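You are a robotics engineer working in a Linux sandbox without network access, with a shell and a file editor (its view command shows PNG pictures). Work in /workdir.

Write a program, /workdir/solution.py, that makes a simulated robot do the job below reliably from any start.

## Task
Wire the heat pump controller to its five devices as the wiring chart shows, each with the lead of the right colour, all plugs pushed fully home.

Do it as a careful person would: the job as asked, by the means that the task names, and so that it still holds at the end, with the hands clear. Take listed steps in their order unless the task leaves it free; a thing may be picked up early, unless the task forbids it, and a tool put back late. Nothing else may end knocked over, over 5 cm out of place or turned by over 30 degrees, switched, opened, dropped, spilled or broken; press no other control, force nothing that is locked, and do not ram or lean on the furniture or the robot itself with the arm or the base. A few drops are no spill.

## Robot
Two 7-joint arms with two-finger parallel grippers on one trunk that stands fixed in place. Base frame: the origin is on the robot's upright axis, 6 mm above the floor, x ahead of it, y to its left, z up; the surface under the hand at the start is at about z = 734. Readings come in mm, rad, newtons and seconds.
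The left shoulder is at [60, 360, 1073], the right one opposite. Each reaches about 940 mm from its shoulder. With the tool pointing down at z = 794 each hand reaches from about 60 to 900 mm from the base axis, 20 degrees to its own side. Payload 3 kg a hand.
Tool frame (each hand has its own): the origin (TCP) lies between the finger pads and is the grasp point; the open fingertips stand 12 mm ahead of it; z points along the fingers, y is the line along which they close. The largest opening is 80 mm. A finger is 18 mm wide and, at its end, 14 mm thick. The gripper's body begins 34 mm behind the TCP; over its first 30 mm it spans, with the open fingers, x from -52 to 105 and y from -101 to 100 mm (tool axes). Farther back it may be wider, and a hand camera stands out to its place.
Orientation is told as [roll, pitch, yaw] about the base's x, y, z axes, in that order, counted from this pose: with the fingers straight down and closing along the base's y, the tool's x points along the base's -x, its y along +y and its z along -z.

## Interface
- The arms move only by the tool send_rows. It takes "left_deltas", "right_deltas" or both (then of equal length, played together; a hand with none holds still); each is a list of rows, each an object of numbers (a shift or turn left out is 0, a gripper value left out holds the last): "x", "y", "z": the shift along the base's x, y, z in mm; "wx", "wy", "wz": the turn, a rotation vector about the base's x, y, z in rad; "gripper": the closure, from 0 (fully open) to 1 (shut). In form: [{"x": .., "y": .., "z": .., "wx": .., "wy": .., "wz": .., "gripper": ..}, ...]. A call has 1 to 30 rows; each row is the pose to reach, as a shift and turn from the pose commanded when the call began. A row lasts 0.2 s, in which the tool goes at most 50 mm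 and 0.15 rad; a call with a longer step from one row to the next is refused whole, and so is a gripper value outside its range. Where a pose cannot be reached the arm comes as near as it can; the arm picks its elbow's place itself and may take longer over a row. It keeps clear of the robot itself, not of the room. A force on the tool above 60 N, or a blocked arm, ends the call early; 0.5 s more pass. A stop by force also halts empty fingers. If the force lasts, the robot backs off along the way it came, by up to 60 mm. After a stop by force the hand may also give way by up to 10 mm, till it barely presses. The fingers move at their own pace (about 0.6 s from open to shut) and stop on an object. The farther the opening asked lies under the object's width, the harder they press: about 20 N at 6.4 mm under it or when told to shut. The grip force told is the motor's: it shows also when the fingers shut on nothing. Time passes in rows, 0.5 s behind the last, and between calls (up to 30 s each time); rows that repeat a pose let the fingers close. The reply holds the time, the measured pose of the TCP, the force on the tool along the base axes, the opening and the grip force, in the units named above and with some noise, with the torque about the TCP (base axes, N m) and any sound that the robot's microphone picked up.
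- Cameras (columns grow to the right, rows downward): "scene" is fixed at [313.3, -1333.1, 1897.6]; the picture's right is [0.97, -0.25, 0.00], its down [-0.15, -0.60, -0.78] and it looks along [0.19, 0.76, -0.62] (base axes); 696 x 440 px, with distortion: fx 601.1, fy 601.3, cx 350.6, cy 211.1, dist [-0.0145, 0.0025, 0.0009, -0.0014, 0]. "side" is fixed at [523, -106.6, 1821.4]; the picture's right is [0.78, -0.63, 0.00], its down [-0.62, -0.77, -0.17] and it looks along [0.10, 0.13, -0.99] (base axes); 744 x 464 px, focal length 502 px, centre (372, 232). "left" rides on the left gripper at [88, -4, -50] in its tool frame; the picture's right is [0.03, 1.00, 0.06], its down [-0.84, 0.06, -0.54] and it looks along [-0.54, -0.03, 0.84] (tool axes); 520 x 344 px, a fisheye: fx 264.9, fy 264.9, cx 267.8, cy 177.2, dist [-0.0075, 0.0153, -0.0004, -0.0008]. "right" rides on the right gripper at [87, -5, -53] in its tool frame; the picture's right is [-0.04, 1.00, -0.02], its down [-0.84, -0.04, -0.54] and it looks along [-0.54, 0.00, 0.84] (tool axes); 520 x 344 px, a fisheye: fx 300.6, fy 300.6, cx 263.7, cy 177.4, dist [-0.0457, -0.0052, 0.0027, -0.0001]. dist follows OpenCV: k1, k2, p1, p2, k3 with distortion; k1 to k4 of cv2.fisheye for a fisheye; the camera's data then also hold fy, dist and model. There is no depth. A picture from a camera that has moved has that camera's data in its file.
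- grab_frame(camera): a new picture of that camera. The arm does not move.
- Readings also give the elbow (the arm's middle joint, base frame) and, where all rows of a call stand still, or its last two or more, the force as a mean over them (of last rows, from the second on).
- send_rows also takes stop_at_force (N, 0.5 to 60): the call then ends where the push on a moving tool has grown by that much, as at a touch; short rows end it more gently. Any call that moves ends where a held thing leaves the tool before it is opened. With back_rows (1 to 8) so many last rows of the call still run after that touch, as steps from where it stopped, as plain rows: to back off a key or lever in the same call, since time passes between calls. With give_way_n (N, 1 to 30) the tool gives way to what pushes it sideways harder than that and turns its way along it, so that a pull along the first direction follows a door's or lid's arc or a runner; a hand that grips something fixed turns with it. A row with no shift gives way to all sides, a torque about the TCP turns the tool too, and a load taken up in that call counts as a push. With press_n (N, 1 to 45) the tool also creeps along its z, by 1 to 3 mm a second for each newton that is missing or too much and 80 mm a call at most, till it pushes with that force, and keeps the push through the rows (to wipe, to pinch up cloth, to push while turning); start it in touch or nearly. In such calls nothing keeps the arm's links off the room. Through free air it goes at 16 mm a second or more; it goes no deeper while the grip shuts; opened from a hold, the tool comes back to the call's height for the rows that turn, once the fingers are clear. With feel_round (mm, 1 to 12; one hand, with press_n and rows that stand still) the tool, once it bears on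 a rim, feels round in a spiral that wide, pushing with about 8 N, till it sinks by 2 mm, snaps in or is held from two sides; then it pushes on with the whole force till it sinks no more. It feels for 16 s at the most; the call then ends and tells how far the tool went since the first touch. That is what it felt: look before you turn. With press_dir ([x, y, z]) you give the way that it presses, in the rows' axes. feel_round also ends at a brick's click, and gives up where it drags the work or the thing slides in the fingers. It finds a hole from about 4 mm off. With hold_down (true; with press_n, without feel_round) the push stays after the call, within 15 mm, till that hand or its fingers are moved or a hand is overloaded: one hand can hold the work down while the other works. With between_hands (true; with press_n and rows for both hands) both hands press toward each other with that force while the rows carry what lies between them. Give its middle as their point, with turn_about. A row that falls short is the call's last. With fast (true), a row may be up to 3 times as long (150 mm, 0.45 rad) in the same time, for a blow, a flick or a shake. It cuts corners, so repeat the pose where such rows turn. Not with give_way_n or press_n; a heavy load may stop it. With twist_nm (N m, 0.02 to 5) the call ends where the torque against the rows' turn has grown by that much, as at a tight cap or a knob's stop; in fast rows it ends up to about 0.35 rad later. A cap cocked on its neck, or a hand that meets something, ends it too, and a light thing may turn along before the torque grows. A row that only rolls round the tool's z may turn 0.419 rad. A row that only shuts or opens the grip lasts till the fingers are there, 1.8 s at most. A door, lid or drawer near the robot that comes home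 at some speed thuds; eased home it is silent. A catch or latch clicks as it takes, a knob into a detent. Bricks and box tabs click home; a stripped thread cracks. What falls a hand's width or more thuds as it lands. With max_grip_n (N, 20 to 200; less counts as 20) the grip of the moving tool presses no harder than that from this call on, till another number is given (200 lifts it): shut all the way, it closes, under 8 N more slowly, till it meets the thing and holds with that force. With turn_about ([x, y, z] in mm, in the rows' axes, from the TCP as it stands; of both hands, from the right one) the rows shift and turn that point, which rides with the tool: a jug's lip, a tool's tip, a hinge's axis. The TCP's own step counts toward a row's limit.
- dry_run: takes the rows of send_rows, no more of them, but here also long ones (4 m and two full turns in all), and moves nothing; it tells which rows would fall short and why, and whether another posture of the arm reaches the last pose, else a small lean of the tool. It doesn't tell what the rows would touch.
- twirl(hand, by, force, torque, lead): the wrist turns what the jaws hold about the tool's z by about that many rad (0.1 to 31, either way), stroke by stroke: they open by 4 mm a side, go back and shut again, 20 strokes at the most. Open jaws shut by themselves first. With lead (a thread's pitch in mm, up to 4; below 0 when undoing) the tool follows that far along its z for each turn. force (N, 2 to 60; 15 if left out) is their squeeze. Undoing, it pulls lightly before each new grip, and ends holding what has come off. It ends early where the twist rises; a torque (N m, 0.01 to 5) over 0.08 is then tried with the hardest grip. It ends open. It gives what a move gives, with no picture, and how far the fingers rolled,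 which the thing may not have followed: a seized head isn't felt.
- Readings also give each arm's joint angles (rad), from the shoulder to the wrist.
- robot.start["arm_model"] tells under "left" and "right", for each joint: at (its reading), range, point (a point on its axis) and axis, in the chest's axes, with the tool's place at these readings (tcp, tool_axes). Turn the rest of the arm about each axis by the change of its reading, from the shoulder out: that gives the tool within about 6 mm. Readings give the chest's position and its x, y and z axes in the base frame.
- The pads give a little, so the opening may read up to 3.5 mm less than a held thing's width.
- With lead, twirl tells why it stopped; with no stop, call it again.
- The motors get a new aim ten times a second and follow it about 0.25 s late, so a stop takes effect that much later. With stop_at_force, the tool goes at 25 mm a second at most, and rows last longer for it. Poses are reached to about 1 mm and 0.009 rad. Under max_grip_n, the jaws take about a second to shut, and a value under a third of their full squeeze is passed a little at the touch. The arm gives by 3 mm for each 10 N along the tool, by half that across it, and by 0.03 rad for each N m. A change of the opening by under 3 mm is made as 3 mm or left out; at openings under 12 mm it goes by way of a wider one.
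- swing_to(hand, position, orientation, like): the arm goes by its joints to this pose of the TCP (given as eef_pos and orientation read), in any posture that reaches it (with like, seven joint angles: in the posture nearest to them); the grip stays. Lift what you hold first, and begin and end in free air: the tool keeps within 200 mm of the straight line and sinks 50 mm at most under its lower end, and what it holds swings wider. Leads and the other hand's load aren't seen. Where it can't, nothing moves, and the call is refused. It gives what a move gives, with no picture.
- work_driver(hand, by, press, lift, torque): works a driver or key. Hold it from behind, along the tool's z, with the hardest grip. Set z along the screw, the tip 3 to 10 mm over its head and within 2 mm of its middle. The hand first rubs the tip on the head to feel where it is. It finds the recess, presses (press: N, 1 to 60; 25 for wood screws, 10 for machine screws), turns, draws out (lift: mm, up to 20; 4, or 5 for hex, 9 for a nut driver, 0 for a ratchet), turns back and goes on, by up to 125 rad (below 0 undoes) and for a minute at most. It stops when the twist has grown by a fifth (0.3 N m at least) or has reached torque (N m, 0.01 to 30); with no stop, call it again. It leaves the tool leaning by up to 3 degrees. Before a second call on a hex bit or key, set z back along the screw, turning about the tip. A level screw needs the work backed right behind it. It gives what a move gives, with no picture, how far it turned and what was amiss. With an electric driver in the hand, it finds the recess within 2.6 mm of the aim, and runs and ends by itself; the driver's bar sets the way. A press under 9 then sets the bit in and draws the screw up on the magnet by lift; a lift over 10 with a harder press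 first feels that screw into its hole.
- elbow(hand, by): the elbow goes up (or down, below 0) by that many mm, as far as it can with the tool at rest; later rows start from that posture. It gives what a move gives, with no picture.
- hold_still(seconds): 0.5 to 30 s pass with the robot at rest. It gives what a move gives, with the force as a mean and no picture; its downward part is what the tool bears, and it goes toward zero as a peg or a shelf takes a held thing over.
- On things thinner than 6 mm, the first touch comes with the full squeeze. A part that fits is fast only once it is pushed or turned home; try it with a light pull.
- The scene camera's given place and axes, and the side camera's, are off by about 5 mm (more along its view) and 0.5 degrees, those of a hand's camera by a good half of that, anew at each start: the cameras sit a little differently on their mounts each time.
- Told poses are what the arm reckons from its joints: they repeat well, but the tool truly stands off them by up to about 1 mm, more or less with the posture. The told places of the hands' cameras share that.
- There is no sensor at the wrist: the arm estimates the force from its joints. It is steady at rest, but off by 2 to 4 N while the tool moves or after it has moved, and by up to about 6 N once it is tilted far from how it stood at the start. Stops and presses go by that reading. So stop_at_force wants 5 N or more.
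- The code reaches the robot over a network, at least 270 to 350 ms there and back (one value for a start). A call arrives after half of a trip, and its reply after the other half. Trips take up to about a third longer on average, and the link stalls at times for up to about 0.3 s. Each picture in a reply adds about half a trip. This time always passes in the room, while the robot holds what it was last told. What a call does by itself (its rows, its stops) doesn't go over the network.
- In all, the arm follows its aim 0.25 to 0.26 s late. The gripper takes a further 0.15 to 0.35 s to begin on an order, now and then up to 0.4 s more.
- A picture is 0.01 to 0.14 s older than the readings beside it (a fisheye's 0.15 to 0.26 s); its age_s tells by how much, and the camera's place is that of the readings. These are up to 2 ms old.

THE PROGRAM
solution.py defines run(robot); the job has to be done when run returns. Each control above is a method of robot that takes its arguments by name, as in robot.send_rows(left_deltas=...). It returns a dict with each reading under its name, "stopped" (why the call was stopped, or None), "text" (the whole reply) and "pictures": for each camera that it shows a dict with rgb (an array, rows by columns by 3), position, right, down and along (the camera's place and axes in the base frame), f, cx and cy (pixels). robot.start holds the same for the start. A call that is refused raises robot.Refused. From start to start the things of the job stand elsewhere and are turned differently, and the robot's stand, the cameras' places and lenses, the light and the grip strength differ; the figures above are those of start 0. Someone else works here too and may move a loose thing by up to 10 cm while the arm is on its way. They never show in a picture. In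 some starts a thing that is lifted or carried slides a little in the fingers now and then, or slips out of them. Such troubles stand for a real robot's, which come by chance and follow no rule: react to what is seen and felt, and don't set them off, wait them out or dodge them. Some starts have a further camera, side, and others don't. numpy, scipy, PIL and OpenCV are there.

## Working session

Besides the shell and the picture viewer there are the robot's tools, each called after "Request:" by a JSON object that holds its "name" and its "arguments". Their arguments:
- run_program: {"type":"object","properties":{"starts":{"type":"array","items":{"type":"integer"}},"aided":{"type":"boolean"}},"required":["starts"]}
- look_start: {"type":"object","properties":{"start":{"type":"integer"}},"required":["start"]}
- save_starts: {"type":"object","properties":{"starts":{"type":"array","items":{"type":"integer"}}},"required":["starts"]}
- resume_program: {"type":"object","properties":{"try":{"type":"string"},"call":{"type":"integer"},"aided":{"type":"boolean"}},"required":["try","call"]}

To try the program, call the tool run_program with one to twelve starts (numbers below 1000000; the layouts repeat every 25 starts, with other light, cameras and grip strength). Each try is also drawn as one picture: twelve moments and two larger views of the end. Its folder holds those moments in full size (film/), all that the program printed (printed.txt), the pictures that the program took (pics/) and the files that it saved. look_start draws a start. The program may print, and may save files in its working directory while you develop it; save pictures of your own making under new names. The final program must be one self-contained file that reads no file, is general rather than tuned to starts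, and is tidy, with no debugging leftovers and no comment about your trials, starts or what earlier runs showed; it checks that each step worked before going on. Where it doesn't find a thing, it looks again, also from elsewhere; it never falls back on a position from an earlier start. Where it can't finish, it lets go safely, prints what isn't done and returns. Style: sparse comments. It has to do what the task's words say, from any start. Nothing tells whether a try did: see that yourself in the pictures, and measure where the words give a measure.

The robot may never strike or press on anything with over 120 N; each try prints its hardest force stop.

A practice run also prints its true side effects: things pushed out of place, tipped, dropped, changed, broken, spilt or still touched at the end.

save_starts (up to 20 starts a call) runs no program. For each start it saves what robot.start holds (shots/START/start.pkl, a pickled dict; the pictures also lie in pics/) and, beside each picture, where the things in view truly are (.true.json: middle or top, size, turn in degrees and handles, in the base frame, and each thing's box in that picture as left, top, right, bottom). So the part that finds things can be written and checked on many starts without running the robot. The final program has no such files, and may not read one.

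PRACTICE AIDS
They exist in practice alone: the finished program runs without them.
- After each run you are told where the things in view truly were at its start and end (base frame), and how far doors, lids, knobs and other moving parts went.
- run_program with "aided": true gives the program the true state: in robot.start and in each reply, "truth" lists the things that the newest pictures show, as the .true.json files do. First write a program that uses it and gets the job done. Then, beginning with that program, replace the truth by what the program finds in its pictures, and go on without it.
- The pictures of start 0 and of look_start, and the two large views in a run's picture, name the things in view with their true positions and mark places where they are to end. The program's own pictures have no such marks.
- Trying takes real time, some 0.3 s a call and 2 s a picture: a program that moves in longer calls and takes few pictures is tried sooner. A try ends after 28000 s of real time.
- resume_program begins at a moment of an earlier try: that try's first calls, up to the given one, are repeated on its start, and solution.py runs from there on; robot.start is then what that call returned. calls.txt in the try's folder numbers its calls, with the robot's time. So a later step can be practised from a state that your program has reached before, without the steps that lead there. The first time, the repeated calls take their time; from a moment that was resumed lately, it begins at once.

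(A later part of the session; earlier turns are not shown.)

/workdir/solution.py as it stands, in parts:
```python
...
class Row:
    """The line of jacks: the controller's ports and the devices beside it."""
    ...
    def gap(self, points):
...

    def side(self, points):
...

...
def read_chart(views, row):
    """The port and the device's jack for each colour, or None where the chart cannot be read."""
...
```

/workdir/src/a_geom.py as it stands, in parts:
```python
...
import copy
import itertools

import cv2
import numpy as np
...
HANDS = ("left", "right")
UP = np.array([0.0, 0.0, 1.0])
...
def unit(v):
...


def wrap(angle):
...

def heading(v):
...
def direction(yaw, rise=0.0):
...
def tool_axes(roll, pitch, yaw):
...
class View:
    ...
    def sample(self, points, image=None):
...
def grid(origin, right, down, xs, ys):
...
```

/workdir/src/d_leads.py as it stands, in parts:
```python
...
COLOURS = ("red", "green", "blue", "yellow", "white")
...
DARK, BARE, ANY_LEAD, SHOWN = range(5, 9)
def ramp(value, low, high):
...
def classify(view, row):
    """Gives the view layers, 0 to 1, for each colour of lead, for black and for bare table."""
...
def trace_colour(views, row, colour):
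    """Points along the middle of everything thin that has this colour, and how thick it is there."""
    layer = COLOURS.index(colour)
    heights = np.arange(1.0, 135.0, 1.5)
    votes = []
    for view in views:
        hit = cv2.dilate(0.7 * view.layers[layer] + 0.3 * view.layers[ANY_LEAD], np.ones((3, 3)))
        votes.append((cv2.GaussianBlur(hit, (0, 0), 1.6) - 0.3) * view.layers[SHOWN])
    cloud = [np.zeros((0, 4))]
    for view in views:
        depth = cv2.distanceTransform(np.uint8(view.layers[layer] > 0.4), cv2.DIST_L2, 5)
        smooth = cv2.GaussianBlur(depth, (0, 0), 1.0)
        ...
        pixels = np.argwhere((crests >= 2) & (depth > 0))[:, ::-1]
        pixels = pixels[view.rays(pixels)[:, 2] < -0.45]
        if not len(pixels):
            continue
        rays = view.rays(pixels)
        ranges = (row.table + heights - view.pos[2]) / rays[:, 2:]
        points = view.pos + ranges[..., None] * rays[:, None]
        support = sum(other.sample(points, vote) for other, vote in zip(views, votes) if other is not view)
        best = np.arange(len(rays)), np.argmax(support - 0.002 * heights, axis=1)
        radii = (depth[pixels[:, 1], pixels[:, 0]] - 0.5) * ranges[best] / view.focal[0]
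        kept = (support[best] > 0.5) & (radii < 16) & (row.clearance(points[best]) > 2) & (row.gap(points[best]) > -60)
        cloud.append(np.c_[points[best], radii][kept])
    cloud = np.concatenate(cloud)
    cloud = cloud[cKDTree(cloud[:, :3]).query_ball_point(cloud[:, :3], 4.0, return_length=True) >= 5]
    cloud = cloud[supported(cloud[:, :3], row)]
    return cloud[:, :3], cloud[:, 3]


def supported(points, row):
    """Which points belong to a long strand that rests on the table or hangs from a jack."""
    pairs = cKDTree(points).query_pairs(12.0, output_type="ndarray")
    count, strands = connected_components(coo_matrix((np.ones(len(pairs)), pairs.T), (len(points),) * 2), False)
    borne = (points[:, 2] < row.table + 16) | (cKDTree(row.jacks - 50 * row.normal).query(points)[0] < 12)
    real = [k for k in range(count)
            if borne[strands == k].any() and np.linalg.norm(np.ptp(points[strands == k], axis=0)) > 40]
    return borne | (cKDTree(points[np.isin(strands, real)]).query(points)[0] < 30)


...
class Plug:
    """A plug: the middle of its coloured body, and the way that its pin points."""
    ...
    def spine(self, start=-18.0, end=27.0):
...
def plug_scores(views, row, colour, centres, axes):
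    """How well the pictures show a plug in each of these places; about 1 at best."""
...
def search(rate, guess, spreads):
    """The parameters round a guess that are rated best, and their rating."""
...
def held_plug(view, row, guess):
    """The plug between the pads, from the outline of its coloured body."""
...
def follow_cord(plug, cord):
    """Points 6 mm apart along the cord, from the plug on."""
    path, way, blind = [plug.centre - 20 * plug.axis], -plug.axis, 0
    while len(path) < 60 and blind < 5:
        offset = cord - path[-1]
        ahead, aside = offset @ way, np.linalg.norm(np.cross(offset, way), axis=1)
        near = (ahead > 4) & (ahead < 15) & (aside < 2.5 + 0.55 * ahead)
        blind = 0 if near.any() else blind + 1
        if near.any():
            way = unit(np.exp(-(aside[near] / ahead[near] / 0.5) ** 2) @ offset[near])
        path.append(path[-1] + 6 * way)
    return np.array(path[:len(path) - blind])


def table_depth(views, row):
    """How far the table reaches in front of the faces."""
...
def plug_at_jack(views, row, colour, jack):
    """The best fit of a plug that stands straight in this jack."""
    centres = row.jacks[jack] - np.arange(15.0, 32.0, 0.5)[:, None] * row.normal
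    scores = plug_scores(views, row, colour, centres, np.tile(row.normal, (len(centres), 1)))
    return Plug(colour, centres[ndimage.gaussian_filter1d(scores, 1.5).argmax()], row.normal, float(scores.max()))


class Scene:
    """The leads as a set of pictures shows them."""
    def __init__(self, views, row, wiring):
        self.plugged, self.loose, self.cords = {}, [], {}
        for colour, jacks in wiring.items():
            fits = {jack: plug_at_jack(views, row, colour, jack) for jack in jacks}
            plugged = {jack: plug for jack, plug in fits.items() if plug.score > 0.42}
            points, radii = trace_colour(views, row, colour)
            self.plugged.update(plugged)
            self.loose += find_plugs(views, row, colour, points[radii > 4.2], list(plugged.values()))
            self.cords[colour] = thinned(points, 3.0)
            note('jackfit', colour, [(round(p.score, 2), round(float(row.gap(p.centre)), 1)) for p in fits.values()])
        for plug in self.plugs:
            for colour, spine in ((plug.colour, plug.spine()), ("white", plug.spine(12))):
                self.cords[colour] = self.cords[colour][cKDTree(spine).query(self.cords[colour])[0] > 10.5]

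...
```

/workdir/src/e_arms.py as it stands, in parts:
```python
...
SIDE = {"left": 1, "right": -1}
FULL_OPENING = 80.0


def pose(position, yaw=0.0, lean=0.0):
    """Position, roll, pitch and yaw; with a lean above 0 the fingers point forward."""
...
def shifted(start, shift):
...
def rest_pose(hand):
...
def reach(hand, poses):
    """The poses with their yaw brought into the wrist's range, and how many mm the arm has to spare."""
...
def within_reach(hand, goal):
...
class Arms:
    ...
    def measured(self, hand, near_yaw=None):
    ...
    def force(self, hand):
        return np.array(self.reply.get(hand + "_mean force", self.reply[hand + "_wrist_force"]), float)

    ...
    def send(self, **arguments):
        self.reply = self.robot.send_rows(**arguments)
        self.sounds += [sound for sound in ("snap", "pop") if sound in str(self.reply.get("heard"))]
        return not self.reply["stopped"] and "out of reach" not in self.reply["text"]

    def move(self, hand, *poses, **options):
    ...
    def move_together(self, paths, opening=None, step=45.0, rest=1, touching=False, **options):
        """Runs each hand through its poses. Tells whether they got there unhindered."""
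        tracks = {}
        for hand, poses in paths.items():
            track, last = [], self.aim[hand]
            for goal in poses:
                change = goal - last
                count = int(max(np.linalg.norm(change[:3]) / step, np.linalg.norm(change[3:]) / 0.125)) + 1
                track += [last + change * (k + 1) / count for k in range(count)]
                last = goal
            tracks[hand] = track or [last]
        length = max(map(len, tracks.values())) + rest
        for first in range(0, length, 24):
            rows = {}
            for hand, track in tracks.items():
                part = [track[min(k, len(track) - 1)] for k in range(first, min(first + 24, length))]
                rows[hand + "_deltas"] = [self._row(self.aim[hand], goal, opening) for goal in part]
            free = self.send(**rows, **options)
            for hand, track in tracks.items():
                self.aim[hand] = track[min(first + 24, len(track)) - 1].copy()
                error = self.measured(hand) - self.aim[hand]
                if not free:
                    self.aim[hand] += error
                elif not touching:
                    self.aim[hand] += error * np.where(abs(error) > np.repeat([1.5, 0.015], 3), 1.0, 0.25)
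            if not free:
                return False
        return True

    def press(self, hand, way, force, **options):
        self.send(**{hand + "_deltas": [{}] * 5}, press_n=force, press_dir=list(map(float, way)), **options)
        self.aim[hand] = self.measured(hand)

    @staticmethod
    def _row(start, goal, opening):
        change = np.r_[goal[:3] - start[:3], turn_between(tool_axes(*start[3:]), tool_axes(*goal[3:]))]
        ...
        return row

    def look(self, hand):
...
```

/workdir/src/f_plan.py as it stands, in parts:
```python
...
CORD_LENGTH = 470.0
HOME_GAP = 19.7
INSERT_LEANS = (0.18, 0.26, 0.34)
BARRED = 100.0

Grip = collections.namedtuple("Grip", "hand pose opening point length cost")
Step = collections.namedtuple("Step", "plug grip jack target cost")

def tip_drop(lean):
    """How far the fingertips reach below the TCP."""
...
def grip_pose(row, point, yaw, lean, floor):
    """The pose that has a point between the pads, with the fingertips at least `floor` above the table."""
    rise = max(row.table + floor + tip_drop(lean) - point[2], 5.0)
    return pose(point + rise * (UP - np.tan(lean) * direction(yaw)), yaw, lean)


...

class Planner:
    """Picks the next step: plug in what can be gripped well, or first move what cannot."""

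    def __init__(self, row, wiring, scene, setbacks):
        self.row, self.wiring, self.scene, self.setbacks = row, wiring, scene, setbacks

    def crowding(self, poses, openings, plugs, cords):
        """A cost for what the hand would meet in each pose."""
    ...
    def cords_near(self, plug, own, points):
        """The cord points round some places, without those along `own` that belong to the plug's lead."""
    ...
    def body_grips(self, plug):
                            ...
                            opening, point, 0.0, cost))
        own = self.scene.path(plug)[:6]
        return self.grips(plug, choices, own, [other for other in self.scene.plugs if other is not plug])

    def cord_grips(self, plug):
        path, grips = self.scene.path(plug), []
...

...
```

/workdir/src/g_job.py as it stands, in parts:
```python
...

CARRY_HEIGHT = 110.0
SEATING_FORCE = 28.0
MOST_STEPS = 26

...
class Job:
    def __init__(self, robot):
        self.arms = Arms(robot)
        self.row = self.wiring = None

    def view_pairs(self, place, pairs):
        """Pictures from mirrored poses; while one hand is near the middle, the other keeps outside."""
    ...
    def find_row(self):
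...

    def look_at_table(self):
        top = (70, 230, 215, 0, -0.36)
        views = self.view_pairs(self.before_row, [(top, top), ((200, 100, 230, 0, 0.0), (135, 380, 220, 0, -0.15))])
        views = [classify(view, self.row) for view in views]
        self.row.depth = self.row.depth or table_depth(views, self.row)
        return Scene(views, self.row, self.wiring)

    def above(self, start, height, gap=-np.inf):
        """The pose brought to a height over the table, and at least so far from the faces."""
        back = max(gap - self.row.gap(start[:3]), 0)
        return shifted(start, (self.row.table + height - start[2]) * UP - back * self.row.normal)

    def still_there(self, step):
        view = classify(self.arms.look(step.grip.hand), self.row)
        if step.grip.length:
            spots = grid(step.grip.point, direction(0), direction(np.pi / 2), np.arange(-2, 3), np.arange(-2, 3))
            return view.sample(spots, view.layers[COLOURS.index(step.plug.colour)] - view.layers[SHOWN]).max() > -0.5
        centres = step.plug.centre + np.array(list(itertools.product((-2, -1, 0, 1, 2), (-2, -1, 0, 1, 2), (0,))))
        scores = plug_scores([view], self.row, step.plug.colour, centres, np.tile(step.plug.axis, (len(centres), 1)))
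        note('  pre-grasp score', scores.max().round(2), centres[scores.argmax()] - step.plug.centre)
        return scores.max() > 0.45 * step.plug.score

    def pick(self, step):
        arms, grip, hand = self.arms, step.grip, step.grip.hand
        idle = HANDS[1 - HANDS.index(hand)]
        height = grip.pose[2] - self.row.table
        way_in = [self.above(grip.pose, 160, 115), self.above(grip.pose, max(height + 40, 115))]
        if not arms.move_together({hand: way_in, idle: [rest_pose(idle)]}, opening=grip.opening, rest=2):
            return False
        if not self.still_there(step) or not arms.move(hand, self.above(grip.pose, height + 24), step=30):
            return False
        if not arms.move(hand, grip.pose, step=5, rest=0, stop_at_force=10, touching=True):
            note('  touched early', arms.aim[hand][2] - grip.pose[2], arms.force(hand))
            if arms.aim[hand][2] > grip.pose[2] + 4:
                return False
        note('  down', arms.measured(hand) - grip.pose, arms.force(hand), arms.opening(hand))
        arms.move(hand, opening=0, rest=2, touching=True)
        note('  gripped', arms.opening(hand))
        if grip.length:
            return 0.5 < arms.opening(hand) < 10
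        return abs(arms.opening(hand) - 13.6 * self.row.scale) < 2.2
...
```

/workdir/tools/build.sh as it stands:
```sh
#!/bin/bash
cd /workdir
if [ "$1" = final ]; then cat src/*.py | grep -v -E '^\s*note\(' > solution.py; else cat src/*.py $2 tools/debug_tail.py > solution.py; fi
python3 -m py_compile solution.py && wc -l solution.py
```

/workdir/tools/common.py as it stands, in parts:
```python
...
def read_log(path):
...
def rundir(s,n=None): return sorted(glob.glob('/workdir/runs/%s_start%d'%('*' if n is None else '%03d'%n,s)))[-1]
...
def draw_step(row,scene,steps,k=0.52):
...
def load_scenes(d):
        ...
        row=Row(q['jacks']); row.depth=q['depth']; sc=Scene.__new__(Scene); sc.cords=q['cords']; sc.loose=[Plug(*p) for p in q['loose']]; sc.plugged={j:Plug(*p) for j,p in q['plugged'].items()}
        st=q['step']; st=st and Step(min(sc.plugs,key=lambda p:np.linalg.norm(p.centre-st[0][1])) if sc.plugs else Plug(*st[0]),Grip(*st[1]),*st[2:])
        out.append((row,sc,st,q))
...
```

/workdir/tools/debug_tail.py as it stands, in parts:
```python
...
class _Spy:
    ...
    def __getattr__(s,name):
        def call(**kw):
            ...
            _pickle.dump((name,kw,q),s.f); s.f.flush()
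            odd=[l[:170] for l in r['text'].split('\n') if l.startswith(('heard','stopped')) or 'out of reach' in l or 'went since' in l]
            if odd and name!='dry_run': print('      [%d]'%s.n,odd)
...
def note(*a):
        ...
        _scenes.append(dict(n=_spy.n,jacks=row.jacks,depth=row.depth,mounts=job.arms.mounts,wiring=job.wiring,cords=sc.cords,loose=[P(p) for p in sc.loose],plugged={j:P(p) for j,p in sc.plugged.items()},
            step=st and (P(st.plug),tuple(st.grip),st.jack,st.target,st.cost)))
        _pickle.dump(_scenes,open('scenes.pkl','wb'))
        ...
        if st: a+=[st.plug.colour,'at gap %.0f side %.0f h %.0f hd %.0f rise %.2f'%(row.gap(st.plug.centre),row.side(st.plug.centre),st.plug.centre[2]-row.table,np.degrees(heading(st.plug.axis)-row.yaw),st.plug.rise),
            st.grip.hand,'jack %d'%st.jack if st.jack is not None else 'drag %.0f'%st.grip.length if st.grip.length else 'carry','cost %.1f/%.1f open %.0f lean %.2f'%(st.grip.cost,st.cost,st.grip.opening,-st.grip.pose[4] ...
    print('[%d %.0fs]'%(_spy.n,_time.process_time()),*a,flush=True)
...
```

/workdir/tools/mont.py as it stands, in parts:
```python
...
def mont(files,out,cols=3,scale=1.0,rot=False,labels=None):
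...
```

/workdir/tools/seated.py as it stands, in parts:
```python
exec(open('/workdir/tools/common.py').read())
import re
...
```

```bash
cd /workdir && cp -r src tmp/src_010 && python3 - <<'E'
p='src/d_leads.py'; s=open(p).read()
s=s.replace("heights = np.arange(1.0, 135.0, 1.5)","heights = np.arange(-29.0, 135.0, 1.5)")
s=s.replace("""        best = np.arange(len(rays)), np.argmax(support - 0.002 * heights, axis=1)
""","""        support *= (heights > 0) | (row.gap(points) > row.depth)
        best = np.arange(len(rays)), np.argmax(support - 0.002 * abs(heights), axis=1)
""")
s=s.replace("borne = (points[:, 2] < row.table + 16) |","borne = (abs(points[:, 2] - row.table - 7) < 9) |")
s=s.replace("while len(path) < 60 and blind < 5:","while len(path) < 66 and blind < 5:")
s=s.replace("""    centres = row.jacks[jack] - np.arange(15.0, 32.0, 0.5)[:, None] * row.normal
""","""    centres = row.jacks[jack] - np.arange(15.0, 32.0, 0.2)[:, None] * row.normal
""").replace("gaussian_filter1d(scores, 1.5)","gaussian_filter1d(scores, 4)")
s=s.replace("if plug.score > 0.42}","if plug.score > 0.22}")
open(p,'w').write(s)

p='src/e_arms.py'; s=open(p).read()
s=s.replace('''        return np.array(self.reply.get(hand + "_mean force", self.reply[hand + "_wrist_force"]), float)''','''        return np.array(self.reply[hand + "_wrist_force"], float)''')
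s=s.replace('''        self.sounds += [sound for sound in ("snap", "pop") if sound in str(self.reply.get("heard"))]
        return not self.reply["stopped"] and "out of reach" not in self.reply["text"]
''','''        self.sounds += re.findall("snap|pop", str(self.reply.get("heard")))
''')
old=s[s.index("            free = self.send(**rows"):s.index("    def press(")]
new='''            self.send(**rows, **options)
            hindered = self.reply["stopped"] or "out of reach" in self.reply["text"]
            for hand, track in tracks.items():
                self.aim[hand] = track[min(first + 24, len(track)) - 1].copy()
                error = self.measured(hand) - self.aim[hand]
                if hindered:
                    self.aim[hand] += error
                elif not touching:
                    self.aim[hand] += error * np.where(abs(error) > POSE_TOLERANCE, 1.0, 0.25)
            if self.reply["stopped"]:
                return False
        return all((abs(self.aim[hand] - track[-1]) < 3 * POSE_TOLERANCE).all() for hand, track in tracks.items())

'''
s=s.replace(old,new)
s=s.replace("FULL_OPENING = 80.0\n","FULL_OPENING = 80.0\nPOSE_TOLERANCE = np.repeat([1.5, 0.015], 3)\n")
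old=s[s.index("    def press("):s.index("    @staticmethod")]
s=s.replace(old,'''    def feel_for_hole(self, hand, way):
        self.send(**{hand + "_deltas": [{}] * 5}, press_n=12, press_dir=list(map(float, way)), feel_round=5)
        self.aim[hand] = self.measured(hand)

''')
open(p,'w').write(s)
p='src/a_geom.py'; s=open(p).read(); s=s.replace("import itertools\n","import itertools\nimport re\n"); open(p,'w').write(s)

p='src/f_plan.py'; s=open(p).read()
s=s.replace('Step = collections.namedtuple("Step", "plug grip jack target cost")','Step = collections.namedtuple("Step", "action plug grip jack target cost")')
s=s.replace('Grip = collections.namedtuple("Grip", "hand pose opening point length cost")','Grip = collections.namedtuple("Grip", "hand pose opening point length cost")')
head=s[:s.index("    def cord_grips(")]
tail='''    def cord_grips(self, plug, places):
        """Grips at these places of the cord's path. Their length is below 0 where the plug is behind the hand."""
        path, grips = self.scene.path(plug), []
        mates = [self.scene.path(other) for other in self.mates(plug)]
        for k in (k for k in places if k < len(path) - 2):
            along, choices = path[k - 2] - path[k + 2], []
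            doubled = any(np.linalg.norm(mate[:64 - k] - path[k], axis=1).min() < 10 for mate in mates)
            slope = np.arcsin(unit(along)[2])
            for lean, skew, sign in itertools.product((0, 0.3, -0.3, -0.55), np.arange(-3, 4) * 0.33, (1, -1)):
                opening = 2 * (9 * np.tan(abs(skew)) + 6.5 / np.cos(skew) + 1)
                cost = abs(lean) + 1.6 * skew ** 2 + 2 * slope ** 2 + 2 * doubled
                choices.append((grip_pose(self.row, path[k], heading(sign * along) + skew, lean, -0.3),
                                opening, path[k], sign * (20.0 + 6 * k), cost))
            found = self.grips(plug, choices, path[max(k - 6, 0):k + 7], self.scene.plugs)
            for hand in HANDS:
                grips += [grip for grip in found if grip.hand == hand][:1]
        return grips

    def mates(self, plug):
        return [other for other in self.others(plug) if other.colour == plug.colour]

    def others(self, plug):
        return [other for other in self.scene.plugs if other is not plug]

    def open_jacks(self, plug):
        return [jack for jack in self.wiring[plug.colour] if jack not in self.scene.plugged]

    def peril(self, plug):
        """From 0 to 1: how easily the plug could roll off the table."""
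        return ramp(self.row.depth - self.row.gap(plug.centre), 70, 25)

    def spare_at_jack(self, hand, jack, lean):
        pressed = self.row.jacks[jack] - (HOME_GAP - 7) * self.row.normal + 7 * UP
        return reach(hand, pose(pressed, self.row.yaw, lean))[1][0]

    def strain(self, plug, jack):
        """A cost for how much going to this jack would disturb the lead's other plug, if that is loose."""
        cost, goal = 0.0, self.row.jacks[jack]
        for mate in self.mates(plug):
            if mate in self.scene.loose:
                its_side = np.sign(np.cross(plug.axis, mate.centre - plug.centre)[2])
                crossed = ramp(its_side * (self.row.side(goal) - self.row.side(mate.centre)), -60, 60)
                cost += 5 * self.peril(mate) + crossed + ramp(np.linalg.norm(goal - mate.centre), 280, 450) * 2
        return cost

    def insertions(self, plug, grips):
        steps = []
        for jack, hand in itertools.product(self.open_jacks(plug), HANDS):
            if self.spare_at_jack(hand, jack, INSERT_LEANS[-1]) < 0:
                continue
            strain = self.strain(plug, jack)
            for grip in [grip for grip in grips if grip.hand == hand][:80]:
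                lean = -grip.pose[4] - plug.rise
                spare = self.spare_at_jack(hand, jack, lean)
                twist = 2 * ramp(abs(grip.pose[5] - self.row.yaw), 2.6, 3.8) * (len(self.open_jacks(plug)) - 0.8)
                if spare > 0 and 0.15 < lean < 0.45:
                    steps.append(Step("plug_in", plug, grip, jack, None, grip.cost + strain + twist + ramp(spare, 12, 0)))
        return steps

    def place_costs(self, plug, centres, yaws):
        """How hard the plug would be to pick up and plug in from each of these places."""
        poses = np.array([grip_pose(self.row, centre, yaw, 0.2, 1.3) for centre, yaw in zip(centres, yaws)])
        others = self.others(plug)
        cords = self.cords_near(plug, self.scene.path(plug)[:45], centres)
        cost = np.minimum(self.crowding(poses, np.full(len(poses), 34.0), others, cords), 6)
        things = np.concatenate([cords] + [other.spine() for other in others])
        cost += ramp(cKDTree(things[:, :2]).query(centres[:, :2])[0], 45, 10)
        gaps = self.row.gap(centres)
        cost += 2 * ramp(gaps, 115, 45) + 8 * ramp(self.row.depth - gaps, 110, 10) ** 2
        hands = [hand for hand in HANDS
                 if any(self.spare_at_jack(hand, jack, INSERT_LEANS[-1]) > 0 for jack in self.open_jacks(plug))]
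        spare = np.max([reach(hand, poses)[1] for hand in hands or HANDS], 0)
        return cost + 3 * ramp(spare, 25, 0) + 0.01 * np.maximum(-spare, 0)

    def tether_costs(self, plug, points, length):
        """A cost for taking the cord, so far from the plug, to places where it pulls at the lead's other end."""
        cost = np.zeros(len(points))
        for mate in self.mates(plug):
            slack = CORD_LENGTH - length - np.linalg.norm(points - mate.centre + 40 * mate.axis, axis=1)
            cost += ramp(slack, 120, 0) if mate in self.scene.loose else BARRED * (slack < 50)
        return cost

    def carry(self, plug, grip):
        """The best step that lays the plug down elsewhere."""
        row, length = self.row, abs(grip.length)
        sides = [row.side(plug.centre)] + [row.side(row.jacks[jack]) for jack in self.open_jacks(plug)]
        places = itertools.product(np.arange(95, row.depth - 55, 22), np.arange(min(sides) - 66, max(sides) + 67, 22),
                                   row.yaw + np.arange(-4, 5) * 0.5)
        centres, yaws = map(np.array, zip(*[(row.point(gap, side, 8.5), yaw) for gap, side, yaw in places]))
        points = centres - 0.95 * length * direction(yaws, 0 * yaws).T
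        lean, floor = (0.0, 14) if length else (np.clip(-grip.pose[4] - plug.rise, 0, 0.36), 2.5)
        poses, spare = reach(grip.hand, [grip_pose(row, point, yaw + np.pi * (grip.length < 0), lean, floor)
                                         for point, yaw in zip(points, yaws)])
        trail = centres - self.scene.path(plug)[:42][-1]
        moved = np.linalg.norm(centres - plug.centre, axis=1)
        if plug not in self.places:
            self.places[plug] = self.place_costs(plug, centres, yaws)
        cost = (self.places[plug] + self.tether_costs(plug, points, length)
                + self.tether_costs(plug, centres + length * UP, length)
                + self.crowding(poses, np.full(len(poses), 24.0), self.others(plug), np.zeros((0, 3)))
                + BARRED * (spare < 5) + 2 * ramp(row.gap(points) - row.depth, -50, 30)
                + 0.002 * moved + 3 * (moved < 30) + 0.4 * abs(wrap(yaws - np.arctan2(trail[:, 1], trail[:, 0])))
                + 0.15 * (poses[:, 5] - grip.pose[5]) ** 2)
        neglect = sum(5 * max(self.peril(mate) - self.peril(plug), 0) for mate in self.mates(plug))
        total = 1.2 + grip.cost + 0.006 * length + neglect + cost.min()
        return Step("lay_down", plug, grip, None, poses[cost.argmin()], total)

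    def best_step(self, plug):
        grips = self.body_grips(plug)
        steps = self.insertions(plug, grips)
        if min((step.cost for step in steps), default=BARRED) > 3:
            by_cord = sorted(self.cord_grips(plug, range(3, 36, 2)), key=lambda grip: grip.cost + 0.006 * abs(grip.length))
            for hand in HANDS:
                for choices, count in ((grips, 1), (by_cord, 3)):
                    steps += [self.carry(plug, grip) for grip in [grip for grip in choices if grip.hand == hand][:count]]
        return cheapest(steps)

    def haul(self, plug):
        """A step that draws in the cord of a seated plug whose mate is out of sight."""
        row, steps = self.row, []
        for grip, sign in itertools.product(self.cord_grips(plug, range(22, 62)), (1, -1)):
            point = row.point(150, row.side(plug.centre) + sign * min(0.62 * abs(grip.length), 160), 10)
            target = grip_pose(row, point, grip.pose[5], 0.0, 18)
            cords = self.cords_near(plug, self.scene.path(plug), [point])
            cost = self.crowding(target[None], np.array([20.0]), self.others(plug), cords)[0]
            cost += 0.03 * max(300 - abs(grip.length), 0) + BARRED * (reach(grip.hand, target)[1][0] < 0)
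            steps.append(Step("haul_in", plug, grip, None, target, grip.cost + cost))
        return cheapest(steps)

    def push(self, jack):
        """A step that takes a plug by its boot and pushes it home."""
        plug, choices = self.scene.plugged[jack], []
        point = plug.centre - (10.25 * self.row.scale + 12) * self.row.normal
        for lean in INSERT_LEANS:
            choices.append((grip_pose(self.row, point, self.row.yaw, lean, 0), 20.0, point, 20.0, lean))
        grips = self.grips(plug, choices, self.scene.path(plug)[:8], self.others(plug))
        return cheapest([Step("push_home", plug, grip, jack, None, grip.cost) for grip in grips
                         if self.spare_at_jack(grip.hand, jack, -grip.pose[4]) > -12])

    def rank(self, step, last):
        """Plugs that may fall come first, and leads whose cord would cover other plugs come late."""
        row, colour = self.row, step.plug.colour
        span = row.side(row.jacks[list(self.wiring[colour])])
        covered = sum(0.3 + 1.5 * ramp(row.gap(other.centre), 170, 60) for other in self.scene.loose
                      if other.colour != colour and span.min() - 40 < row.side(other.centre) < span.max() + 40)
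        urgency = 4 * self.peril(step.plug) * len(self.open_jacks(step.plug)) ** 2
        if step.action == "push_home":
            urgency = 20
        elif step.action == "haul_in":
            urgency = 8 if row.gap(self.scene.path(step.plug)[-1]) > row.depth - 15 else -8
        tried = sum(failed.plug.colour == colour for failed in self.setbacks)
        return 0.5 * step.cost + covered - urgency + 0.4 * tried - (colour == last)

    def next_step(self, unseated, last):
        steps = [self.best_step(plug) for plug in self.scene.loose] + [self.push(jack) for jack in unseated]
        steps += [self.haul(plug) for plug in self.scene.plugged.values() if not self.mates(plug)]
        note('options', ' '.join('%s%s%s%.1f/%.1f' % (s.plug.colour[0], s.action[0].upper(), 'c' * bool(s.grip.length), s.cost, self.rank(s, last)) for s in steps if s))
        return min(filter(None, steps), key=lambda step: self.rank(step, last), default=None)
'''
head=head.replace("""        self.row, self.wiring, self.scene, self.setbacks = row, wiring, scene, setbacks
""","""        self.row, self.wiring, self.scene, self.setbacks = row, wiring, scene, setbacks
        self.places = {}
""").replace("""        own = self.scene.path(plug)[:6]
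        return self.grips(plug, choices, own, [other for other in self.scene.plugs if other is not plug])
""","""        return self.grips(plug, choices, self.scene.path(plug)[:6], self.others(plug))
""").replace('''class Planner:''','''def cheapest(steps):
    return min((step for step in steps if step.cost < BARRED), key=lambda step: step.cost, default=None)


class Planner:''').replace('''    rise = max(row.table + floor + tip_drop(lean) - point[2], 5.0)
''','''    rise = max((row.table + floor + tip_drop(lean) - point[2]) * (row.gap(point) < row.depth + 20), 5.0)
''')
open(p,'w').write(head+tail)

p='src/g_job.py'; s=open(p).read()
head=s[:s.index("    def look_at_table(")]
head=head.replace("CARRY_HEIGHT = 110.0\nSEATING_FORCE = 28.0\nMOST_STEPS = 26","CARRY_HEIGHT = 240.0\nSEATING_FORCE = 27.0\nPIN_LENGTH = 9.2\nMOST_STEPS = 45")
head=head.replace("        self.row = self.wiring = None\n","        self.row = self.wiring = self.scene = None\n        self.seated = {}\n")
tail='''    def look_at_table(self):
        """Finds the leads; where a plug is missing, it looks from more places."""
        top, edge, views = (70, 230, 215, 0, -0.36), (235, 250, 200, 0, -0.1), []
        for pairs in ([(top, top), ((200, 100, 230, 0, 0.0), (135, 380, 220, 0, -0.15))],
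                      [(edge, edge), ((50, 50, 190, 0, -0.25), (130, 470, 200, -0.4, 0.0))]):
            views += [classify(view, self.row) for view in self.view_pairs(self.before_row, pairs)]
            self.row.depth = self.row.depth or table_depth(views, self.row)
            self.scene = Scene(views, self.row, self.wiring)
            if len(self.scene.plugs) == len(self.row.jacks):
                break
        gaps = {jack: self.row.gap(plug.centre) for jack, plug in self.scene.plugged.items()}
        self.seated = {jack: gap or gaps[jack] for jack, gap in self.seated.items()
                       if jack in gaps and (gap is None or gaps[jack] < gap + 1.5)}

    def above(self, start, height, gap=-np.inf):
        """The pose brought to a height over the table, and at least so far from the faces."""
        back = max(gap - self.row.gap(start[:3]), 0)
        return shifted(start, (self.row.table + height - start[2]) * UP - back * self.row.normal)

    def height(self, hand):
        return self.arms.aim[hand][2] - self.row.table

    def still_there(self, step):
        view = classify(self.arms.look(step.grip.hand), self.row)
        if step.grip.length:
            spots = grid(step.grip.point, direction(0), direction(np.pi / 2), np.arange(-2, 3), np.arange(-2, 3))
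            return view.sample(spots, view.layers[COLOURS.index(step.plug.colour)] - view.layers[SHOWN]).max() > -0.6
        centres = step.plug.centre + np.array(list(itertools.product((-2, -1, 0, 1, 2), (-2, -1, 0, 1, 2), (0,))))
        scores = plug_scores([view], self.row, step.plug.colour, centres, np.tile(step.plug.axis, (len(centres), 1)))
        note('  pre-grasp score', scores.max().round(2), centres[scores.argmax()] - step.plug.centre)
        return scores.max() > 0.45 * step.plug.score

    def pick(self, step):
        arms, grip, hand = self.arms, step.grip, step.grip.hand
        idle = HANDS[1 - HANDS.index(hand)]
        height = grip.pose[2] - self.row.table
        way_in = [within_reach(hand, self.above(grip.pose, 170, 115)), self.above(grip.pose, max(height + 40, 115))]
        if not arms.move_together({hand: way_in, idle: [rest_pose(idle)]}, opening=grip.opening, rest=2):
            return False
        if not self.still_there(step) or not arms.move(hand, self.above(grip.pose, height + 22), step=13):
            return False
        if not arms.move(hand, grip.pose, step=5, rest=0, stop_at_force=18, touching=True):
            note('  touched early', arms.aim[hand][2] - grip.pose[2], arms.force(hand))
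            if arms.aim[hand][2] > grip.pose[2] + 4:
                return False
        note('  down', arms.measured(hand) - grip.pose, arms.force(hand), arms.opening(hand))
        arms.move(hand, opening=0, rest=2, touching=True)
        note('  gripped', arms.opening(hand))
        if grip.length:
            return 0.5 < arms.opening(hand) < 11
        return abs(arms.opening(hand) - 13.3 * self.row.scale) < 2.2

    def lift(self, step, goal, height):
        """The way up and across to above a goal, high enough to keep the cord off the other leads."""
        hand = step.grip.hand
        start = self.arms.aim[hand]
        way = [self.above(start, max(self.height(hand) + 30, 70))]
        for corner in (start, goal):
            corner = self.above(corner, 0, 70 if height > 150 else 115)
            top = height
            for mate in self.scene.plugged.values():
                if mate.colour == step.plug.colour:
                    span = np.linalg.norm((corner[:3] - mate.centre + 30 * mate.axis)[:2])
                    top = min(top, 45 + np.sqrt(max((CORD_LENGTH - 70 - abs(step.grip.length)) ** 2 - span ** 2, 0)))
            way.append(within_reach(hand, self.above(corner, max(top, self.height(hand) + 30, 75), 115 * (top < 110))))
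        return way

    def let_go(self, hand, opening):
        arms = self.arms
        arms.move(hand, opening=max(opening, arms.opening(hand) + 6), rest=2, touching=True)
        start = arms.aim[hand]
        arms.move(hand, self.above(shifted(start, arms.measured(hand)[:3] - start[:3]), self.height(hand) + 8),
                  self.above(start, max(self.height(hand) + 20, 110), self.row.gap(start[:3]) + 8),
                  self.above(start, max(self.height(hand), 190), 115), step=35)

    def put_back(self, hand):
        """Lowers what the hand still holds onto the middle of the table."""
        arms, row = self.arms, self.row
        if arms.opening(hand) > 1 and self.height(hand) > 32:
            start = arms.aim[hand]
            spot = shifted(start, (row.gap(start[:3]) - row.depth / 2) * row.normal)
            arms.move(hand, self.above(spot, max(self.height(hand), 75)), self.above(spot, 50), step=20)
            arms.move(hand, self.above(spot, 20), step=5, stop_at_force=18, touching=True)

    def lay_down(self, step):
        hand, length, target = step.grip.hand, abs(step.grip.length), step.target
        ahead = step.grip.length * direction(target[5])
        change = target - step.grip.pose
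        height = min(max(length + 45, 50 + 0.5 * np.linalg.norm(change[:3]) + 70 * abs(change[5])), CARRY_HEIGHT)
        way = self.lift(step, shifted(target, 0.85 * ahead), height)
        way += [self.above(shifted(target, 0.8 * ahead), min(max(length + 10, 60), way[-1][2] - self.row.table)),
                self.above(shifted(target, 0.25 * ahead), max(0.6 * length, 50))]
        return self.arms.move(hand, *way, step=25, rest=0) and self.arms.move(hand, target, step=12)

    def haul_in(self, step):
        hand, start = step.grip.hand, self.arms.aim[step.grip.hand]
        root = step.plug.centre - 25 * step.plug.axis
        radius = min(abs(step.grip.length) - 50, 220)
        outward = heading(start[:3] - root)
        way = [self.above(start, max(self.height(hand) + 20, 45))]
        for rise in (0.6, 1.2, np.pi / 2 + np.arcsin(min(45 / radius, 1)) * (abs(step.grip.length) < 280)):
            way.append(within_reach(hand, pose(root + radius * direction(outward, rise), start[5])))
        way.append(self.above(pose(root + radius * unit(way[-1][:3] + step.target[:3] - 2 * root), start[5]), 170, 90))
        return self.arms.move(hand, *way, self.above(step.target, 60), step.target, step=12)

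    def press_in(self, hand, home, force):
        """Pushes on in short moves. Tells whether the plug took the force before the fingers slid past home."""
        arms, normal = self.arms, self.row.normal
        for _ in range(8):
            push = -arms.force(hand) @ normal
            note('    at %.1f force %.1f' % ((arms.measured(hand) - home)[:3] @ normal, push), arms.sounds)
            if push > force or (arms.measured(hand) - home)[:3] @ normal > 5:
                break
            arms.move(hand, shifted(arms.aim[hand], min((force + 6 - push) / 5, 4) * normal), step=2, touching=True)
        return -arms.force(hand) @ normal > force

    def latched(self):
        return self.arms.sounds[-1:] == ["snap"]

    def plug_in(self, step):
        arms, hand, row, grip = self.arms, step.grip.hand, self.row, step.grip
        seat = row.jacks[step.jack] - HOME_GAP * row.scale * row.normal
        level = pose(seat, row.yaw, -grip.pose[4] - step.plug.rise)
        expected = tool_axes(*level[3:]) @ ((grip.point - grip.pose[:3]) @ tool_axes(*grip.pose[3:]) * [1, 0, 1])
        skew = wrap(grip.pose[5] - heading(step.plug.axis))
        expected += ((step.plug.centre - grip.point) @ step.plug.axis + 0.5 + 9 * skew ** 2) * row.normal
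        ready = shifted(level, -expected - 26 * row.normal)
        way = self.lift(step, ready, CARRY_HEIGHT) + [self.above(ready, 95, 60)]
        if not arms.move(hand, *way, step=25, rest=0):
            return False
        for trust, force in ((0.6, SEATING_FORCE), (1.0, 1.4 * SEATING_FORCE), (0.0, 1.4 * SEATING_FORCE)):
            if not arms.move(hand, ready, step=10, rest=2) or arms.opening(hand) < 10:
                return False
            guess = Plug(step.plug.colour, arms.measured(hand)[:3] + expected, row.normal)
            seen = held_plug(arms.look(hand), row, guess)
            note('inhand %.2f' % seen.score, (seen.centre - guess.centre) @ np.c_[row.normal, -row.right, UP], np.degrees(seen.axis[2]).round(1), arms.force(hand))
            share = trust * (seen.score > 0.6)
            home = shifted(level, -expected - share * (seen.centre - guess.centre))
            aimed = shifted(home, -share * 28 * seen.axis[2] * UP)
            arms.sounds.clear()
            arms.move(hand, shifted(aimed, -16 * row.normal), step=5)
            arms.move(hand, shifted(aimed, -6 * row.normal), shifted((aimed + home) / 2, -3.5 * row.normal),
                      step=2.5, touching=True)
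            entered = (arms.measured(hand) - home)[:3] @ row.normal + PIN_LENGTH
            if -arms.force(hand) @ row.normal > 7 and not self.latched() and (entered < 2.2 or force > SEATING_FORCE):
                note('    missed', entered, arms.force(hand))
                arms.move(hand, shifted(aimed, (entered - PIN_LENGTH - 2) * row.normal), step=4)
                arms.feel_for_hole(hand, row.normal)
            if not self.press_in(hand, home, force):
                return True
            if self.latched():
                self.seated[step.jack] = None
                return True
        arms.move(hand, ready, step=10)
        return False

    def push_home(self, step):
        hand, row = step.grip.hand, self.row
        short = (row.jacks[step.jack] - step.plug.centre) @ row.normal - HOME_GAP * row.scale
        home = shifted(step.grip.pose, (short + 2.5) * row.normal)
        if self.press_in(hand, home, 1.25 * SEATING_FORCE) and (home - self.arms.measured(hand))[:3] @ row.normal < 2.5:
            self.seated[step.jack] = None
        return step.jack in self.seated

    def take(self, step):
        picked = self.pick(step)
        done = picked and getattr(self, step.action)(step)
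        if picked and not done and step.action != "push_home":
            self.put_back(step.grip.hand)
        self.let_go(step.grip.hand, 20 if step.grip.length else 26)
        return done

    def wire_up(self):
        setbacks, last = [], None
        for _ in range(MOST_STEPS):
            self.look_at_table()
            unseated = [jack for jack in self.scene.plugged if jack not in self.seated]
            step = Planner(self.row, self.wiring, self.scene, setbacks).next_step(unseated, last)
            note('scene', self, self.scene, step)
            if step is None:
                break
            done = self.take(step)
            note('  done' if done else '  FAILED')
            last = step.plug.colour if done else None
            if not done or step.jack is None:
                setbacks.append(step)

    def work(self):
        views = self.find_row()
        self.wiring = read_chart(views, self.row)
        self.wire_up()


def run(robot):
    job = Job(robot)
    try:
        job.work()
    except Unfinished as reason:
        print("Not done:", reason)
    job.arms.move_together({hand: [rest_pose(hand)] for hand in HANDS})
'''
open(p,'w').write(head+tail)

p='tools/debug_tail.py'; s=open(p).read()
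s=s.replace("step=st and (P(st.plug),tuple(st.grip),st.jack,st.target,st.cost))","seated=dict(job.seated),step=st and (P(st.plug),tuple(st.grip),st.jack,st.target,st.cost,st.action))")
s=s.replace("""'jack %d'%st.jack if st.jack is not None else 'drag %.0f'%st.grip.length if st.grip.length else 'carry',""","""st.action,st.jack if st.jack is not None else 'L%.0f'%st.grip.length,""")
s=s.replace("odd=[l[:170]","odd=[l[:110]")
open(p,'w').write(s)
p='tools/common.py'; s=open(p).read()
s=s.replace("st=st and Step(min(","st=st and Step(st[5] if len(st)>5 else '',min(").replace("Grip(*st[1]),*st[2:])","Grip(*st[1]),*st[2:5])")
open(p,'w').write(s)
E
cat > tools/resume.py <<'E'
# python3 tools/resume.py RUN START STEP [MAXSTEPS] -> builds solution.py that continues before that step's look; prints the call
exec(open('/workdir/tools/common.py').read())
n,s,i=map(int,sys.argv[1:4]); d=rundir(s,n); Q=pickle.load(open(d+'/scenes.pkl','rb')); q=Q[i]
L=read_log(d+'/log.pkl'); k=q['n']
open('/workdir/tmp/resume_extra.py','w').write('''

def _work(self):
    self.row=Row(np.array(%r)); self.row.depth=%r; self.wiring=%r
    self.arms.mounts={h:np.array(m) for h,m in %r.items()}; self.seated=dict.fromkeys(%r)
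    self.wire_up()
Job.work=_work
MOST_STEPS=%s
'''%(q['jacks'].tolist(),q['depth'],q['wiring'],{h:m.tolist() for h,m in q['mounts'].items()},list(q.get('seated',q['plugged'])),sys.argv[4] if len(sys.argv)>4 else 30))
os.system('/workdir/tools/build.sh debug tmp/resume_extra.py'); print(d,'call',k)
E
cat > tools/brief.sh <<'E'
#!/bin/bash
# tools/brief.sh RUN [START...]: one line a step
cd /workdir; n=$(printf %03d $1); shift
for d in $(if [ $# = 0 ]; then ls -d runs/${n}_*; else for s in "$@"; do ls -d runs/${n}_start$s; done; fi); do echo "== $d"
python3 - $d <<'P'
import sys,re
cur=None;out=[]
for l in open(sys.argv[1]+'/out.txt'):
    l=l.rstrip()
    m=re.match(r'\[(\d+) \S+ STEP (\d+) t=\d+ in (\d+) loose (\d+)(?: (\w)\w+ at gap (\S+) side (\S+) h (\S+) hd (\S+) rise \S+ (\w)\w+ (\w+) (\S+) cost (\S+) open (\S+))?',l)
    if m:
        g=m.groups(); out.append('%s @%s %s+%s'%(g[1],g[0],g[2],g[3])+(' %s(%s,%s,%s,%s) %s %s %s c%s o%s'%(*g[4:9],g[9].upper(),g[10][:4],*g[11:]) if g[4] else ''))
    elif not out: 
        if 'chart' not in l and 'jackfit' not in l and 'options' not in l: print(l)
    elif ' at ' in l and 'force' in l and 'stopped' not in l: m=re.search(r'at (\S+) force (\S+)',l); out[-1]+=' %s:%.0f%s'%(m[1],float(m[2]),'*' if l.endswith("'snap']") else '')
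    elif 'gripped' in l: out[-1]+=' w'+l.split()[-1]
    elif re.search('FAILED|missed|touched early|thud|pop|out of reach|left the|Error|Not done|stopped',l): out[-1]+=' <'+re.search('FAILED|missed|touched early|thud|pop|out of reach|left the|.*Error.*|Not done.*|stopped',l)[0]+'>'
print('\n'.join(out))
P
done
E
chmod +x tools/brief.sh
cat > tmp/v8.py <<'E'
exec(open('tools/common.py').read())
_n=note
def note(*a):
    if a[0]!='jackfit': _n(*a)
S=pickle.load(open('tmp/survey.pkl','rb'))
W={'red': (2, 1), 'green': (3, 8), 'blue': (4, 0), 'yellow': (5, 9), 'white': (6, 7)}
ims=[]
for s in S:
    row,sv,tv,tr=S[s]
    for v in tv: v.opening=80; classify(v,row)
    row.depth=table_depth(tv,row); sc=Scene(tv,row,W); t=time.time()
    pl=Planner(row,W,sc,[]); print(s,len(sc.loose),end=' '); st=pl.next_step([],None)
    ims.append(draw_step(row,sc,[st],0.52))
    for v in tv: v.layers=None
print(time.time()-t)
mont(ims,'tmp/a.png',3,1,labels=[str(s) for s in S])
E
python3 tmp/v8.py
```

```text
0 10 options rP1.5/1.3 rP2.6/1.9 gP2.0/1.0 gLc4.4/9.4 bLc2.2/5.1 bLc2.3/5.1 yP1.4/-9.0 yP5.8/7.9 wP0.4/-8.6 wP5.4/6.9
2 10 options rP1.6/1.5 rP0.7/1.0 gP1.8/-8.5 gLc8.2/10.7 bP0.6/3.8 bLc3.1/5.0 yLc2.1/-0.4 yLc3.7/5.4 wP0.3/-14.6 wP6.3/4.4
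8 10 options rLc4.3/2.1 rLc6.2/3.1 gLc3.0/6.3 gLc1.9/1.6 bP0.6/5.0 bLc4.7/7.0 yLc2.4/4.9 yLc2.5/4.9 wP2.9/4.4 wLc2.2/2.3
10 10 options rLc2.6/2.5 rP1.9/2.2 gP0.4/-6.0 gLc5.0/5.7 bP0.5/5.3 bP1.5/5.9 yL2.0/-4.0 yLc2.2/-3.1 wP0.7/-8.4 wP4.9/4.3
11 10 options rP1.0/1.2 rLc2.6/2.0 gLc3.6/7.3 gLc3.7/7.4 bLc6.8/7.1 yP0.6/-3.5 yP3.6/6.6 wLc3.7/5.5 wLc3.4/5.3
13 10 options rLc2.6/1.6 rLc3.9/2.3 gP0.3/-7.5 gP6.5/11.5 bLc5.8/7.1 bLc5.0/6.7 yP1.7/1.4 yP2.3/5.7 wP0.5/-6.6 wP4.3/6.3
14 10 options rLc3.8/4.4 rLc3.6/4.3 gLc2.6/6.2 gP1.0/5.4 bLc3.0/7.5 bLc3.8/7.8 yP1.1/-9.2 yP5.9/7.2 wP0.4/-8.0 wP4.5/5.4
16 10 options rLc4.5/3.4 rLc6.0/4.2 gP0.3/-7.4 gP6.2/10.6 bLc5.0/7.2 bLc4.1/6.7 yP1.7/-8.1 yLc5.6/6.2 wLc3.9/-0.9 wLc3.4/-1.5
22 10 options rLc3.1/1.9 rLc3.3/2.0 gP0.9/9.0 gP1.7/9.4 bLc2.8/5.8 bLc2.7/5.7 yP0.8/3.5 yP1.5/7.0 wP0.4/-11.9 wP6.4/7.1
23 10 options rP1.8/1.9 rP1.5/1.8 gP0.3/-3.6 gP5.7/10.1 bP2.2/6.3 bLc3.0/6.7 yP1.0/2.2 yP2.1/4.1 wP0.4/-9.3 wP5.1/5.0
24 10 options rP2.1/1.7 rLc4.9/3.1 gLc2.0/7.0 gLc2.2/9.1 bP0.8/5.8 bLc4.1/7.5 yP0.4/3.4 yP1.3/3.9 wLc4.6/5.0 wLc2.3/-2.5
31 10 options rP1.3/1.0 rLc4.4/2.5 gP0.7/-5.7 gLc6.1/11.4 bLc2.2/5.6 bLc3.6/6.3 yP0.5/4.7 yP1.2/5.1 wP0.7/-6.2 wP4.5/5.8
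1.8553047180175781
```

View /workdir/tmp/a.png

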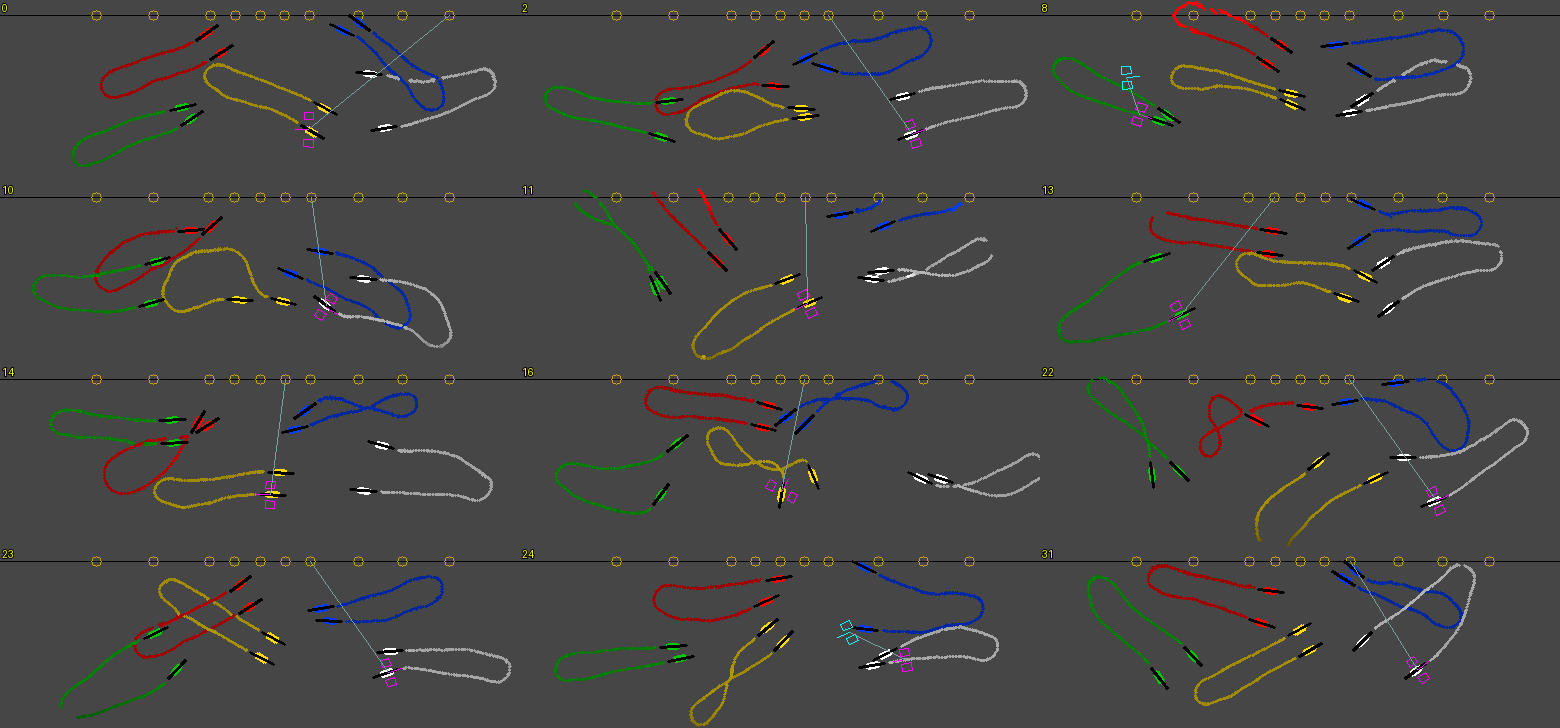

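```bash
cd /workdir
tools/build.sh debug
```

```text
1354 solution.py
```

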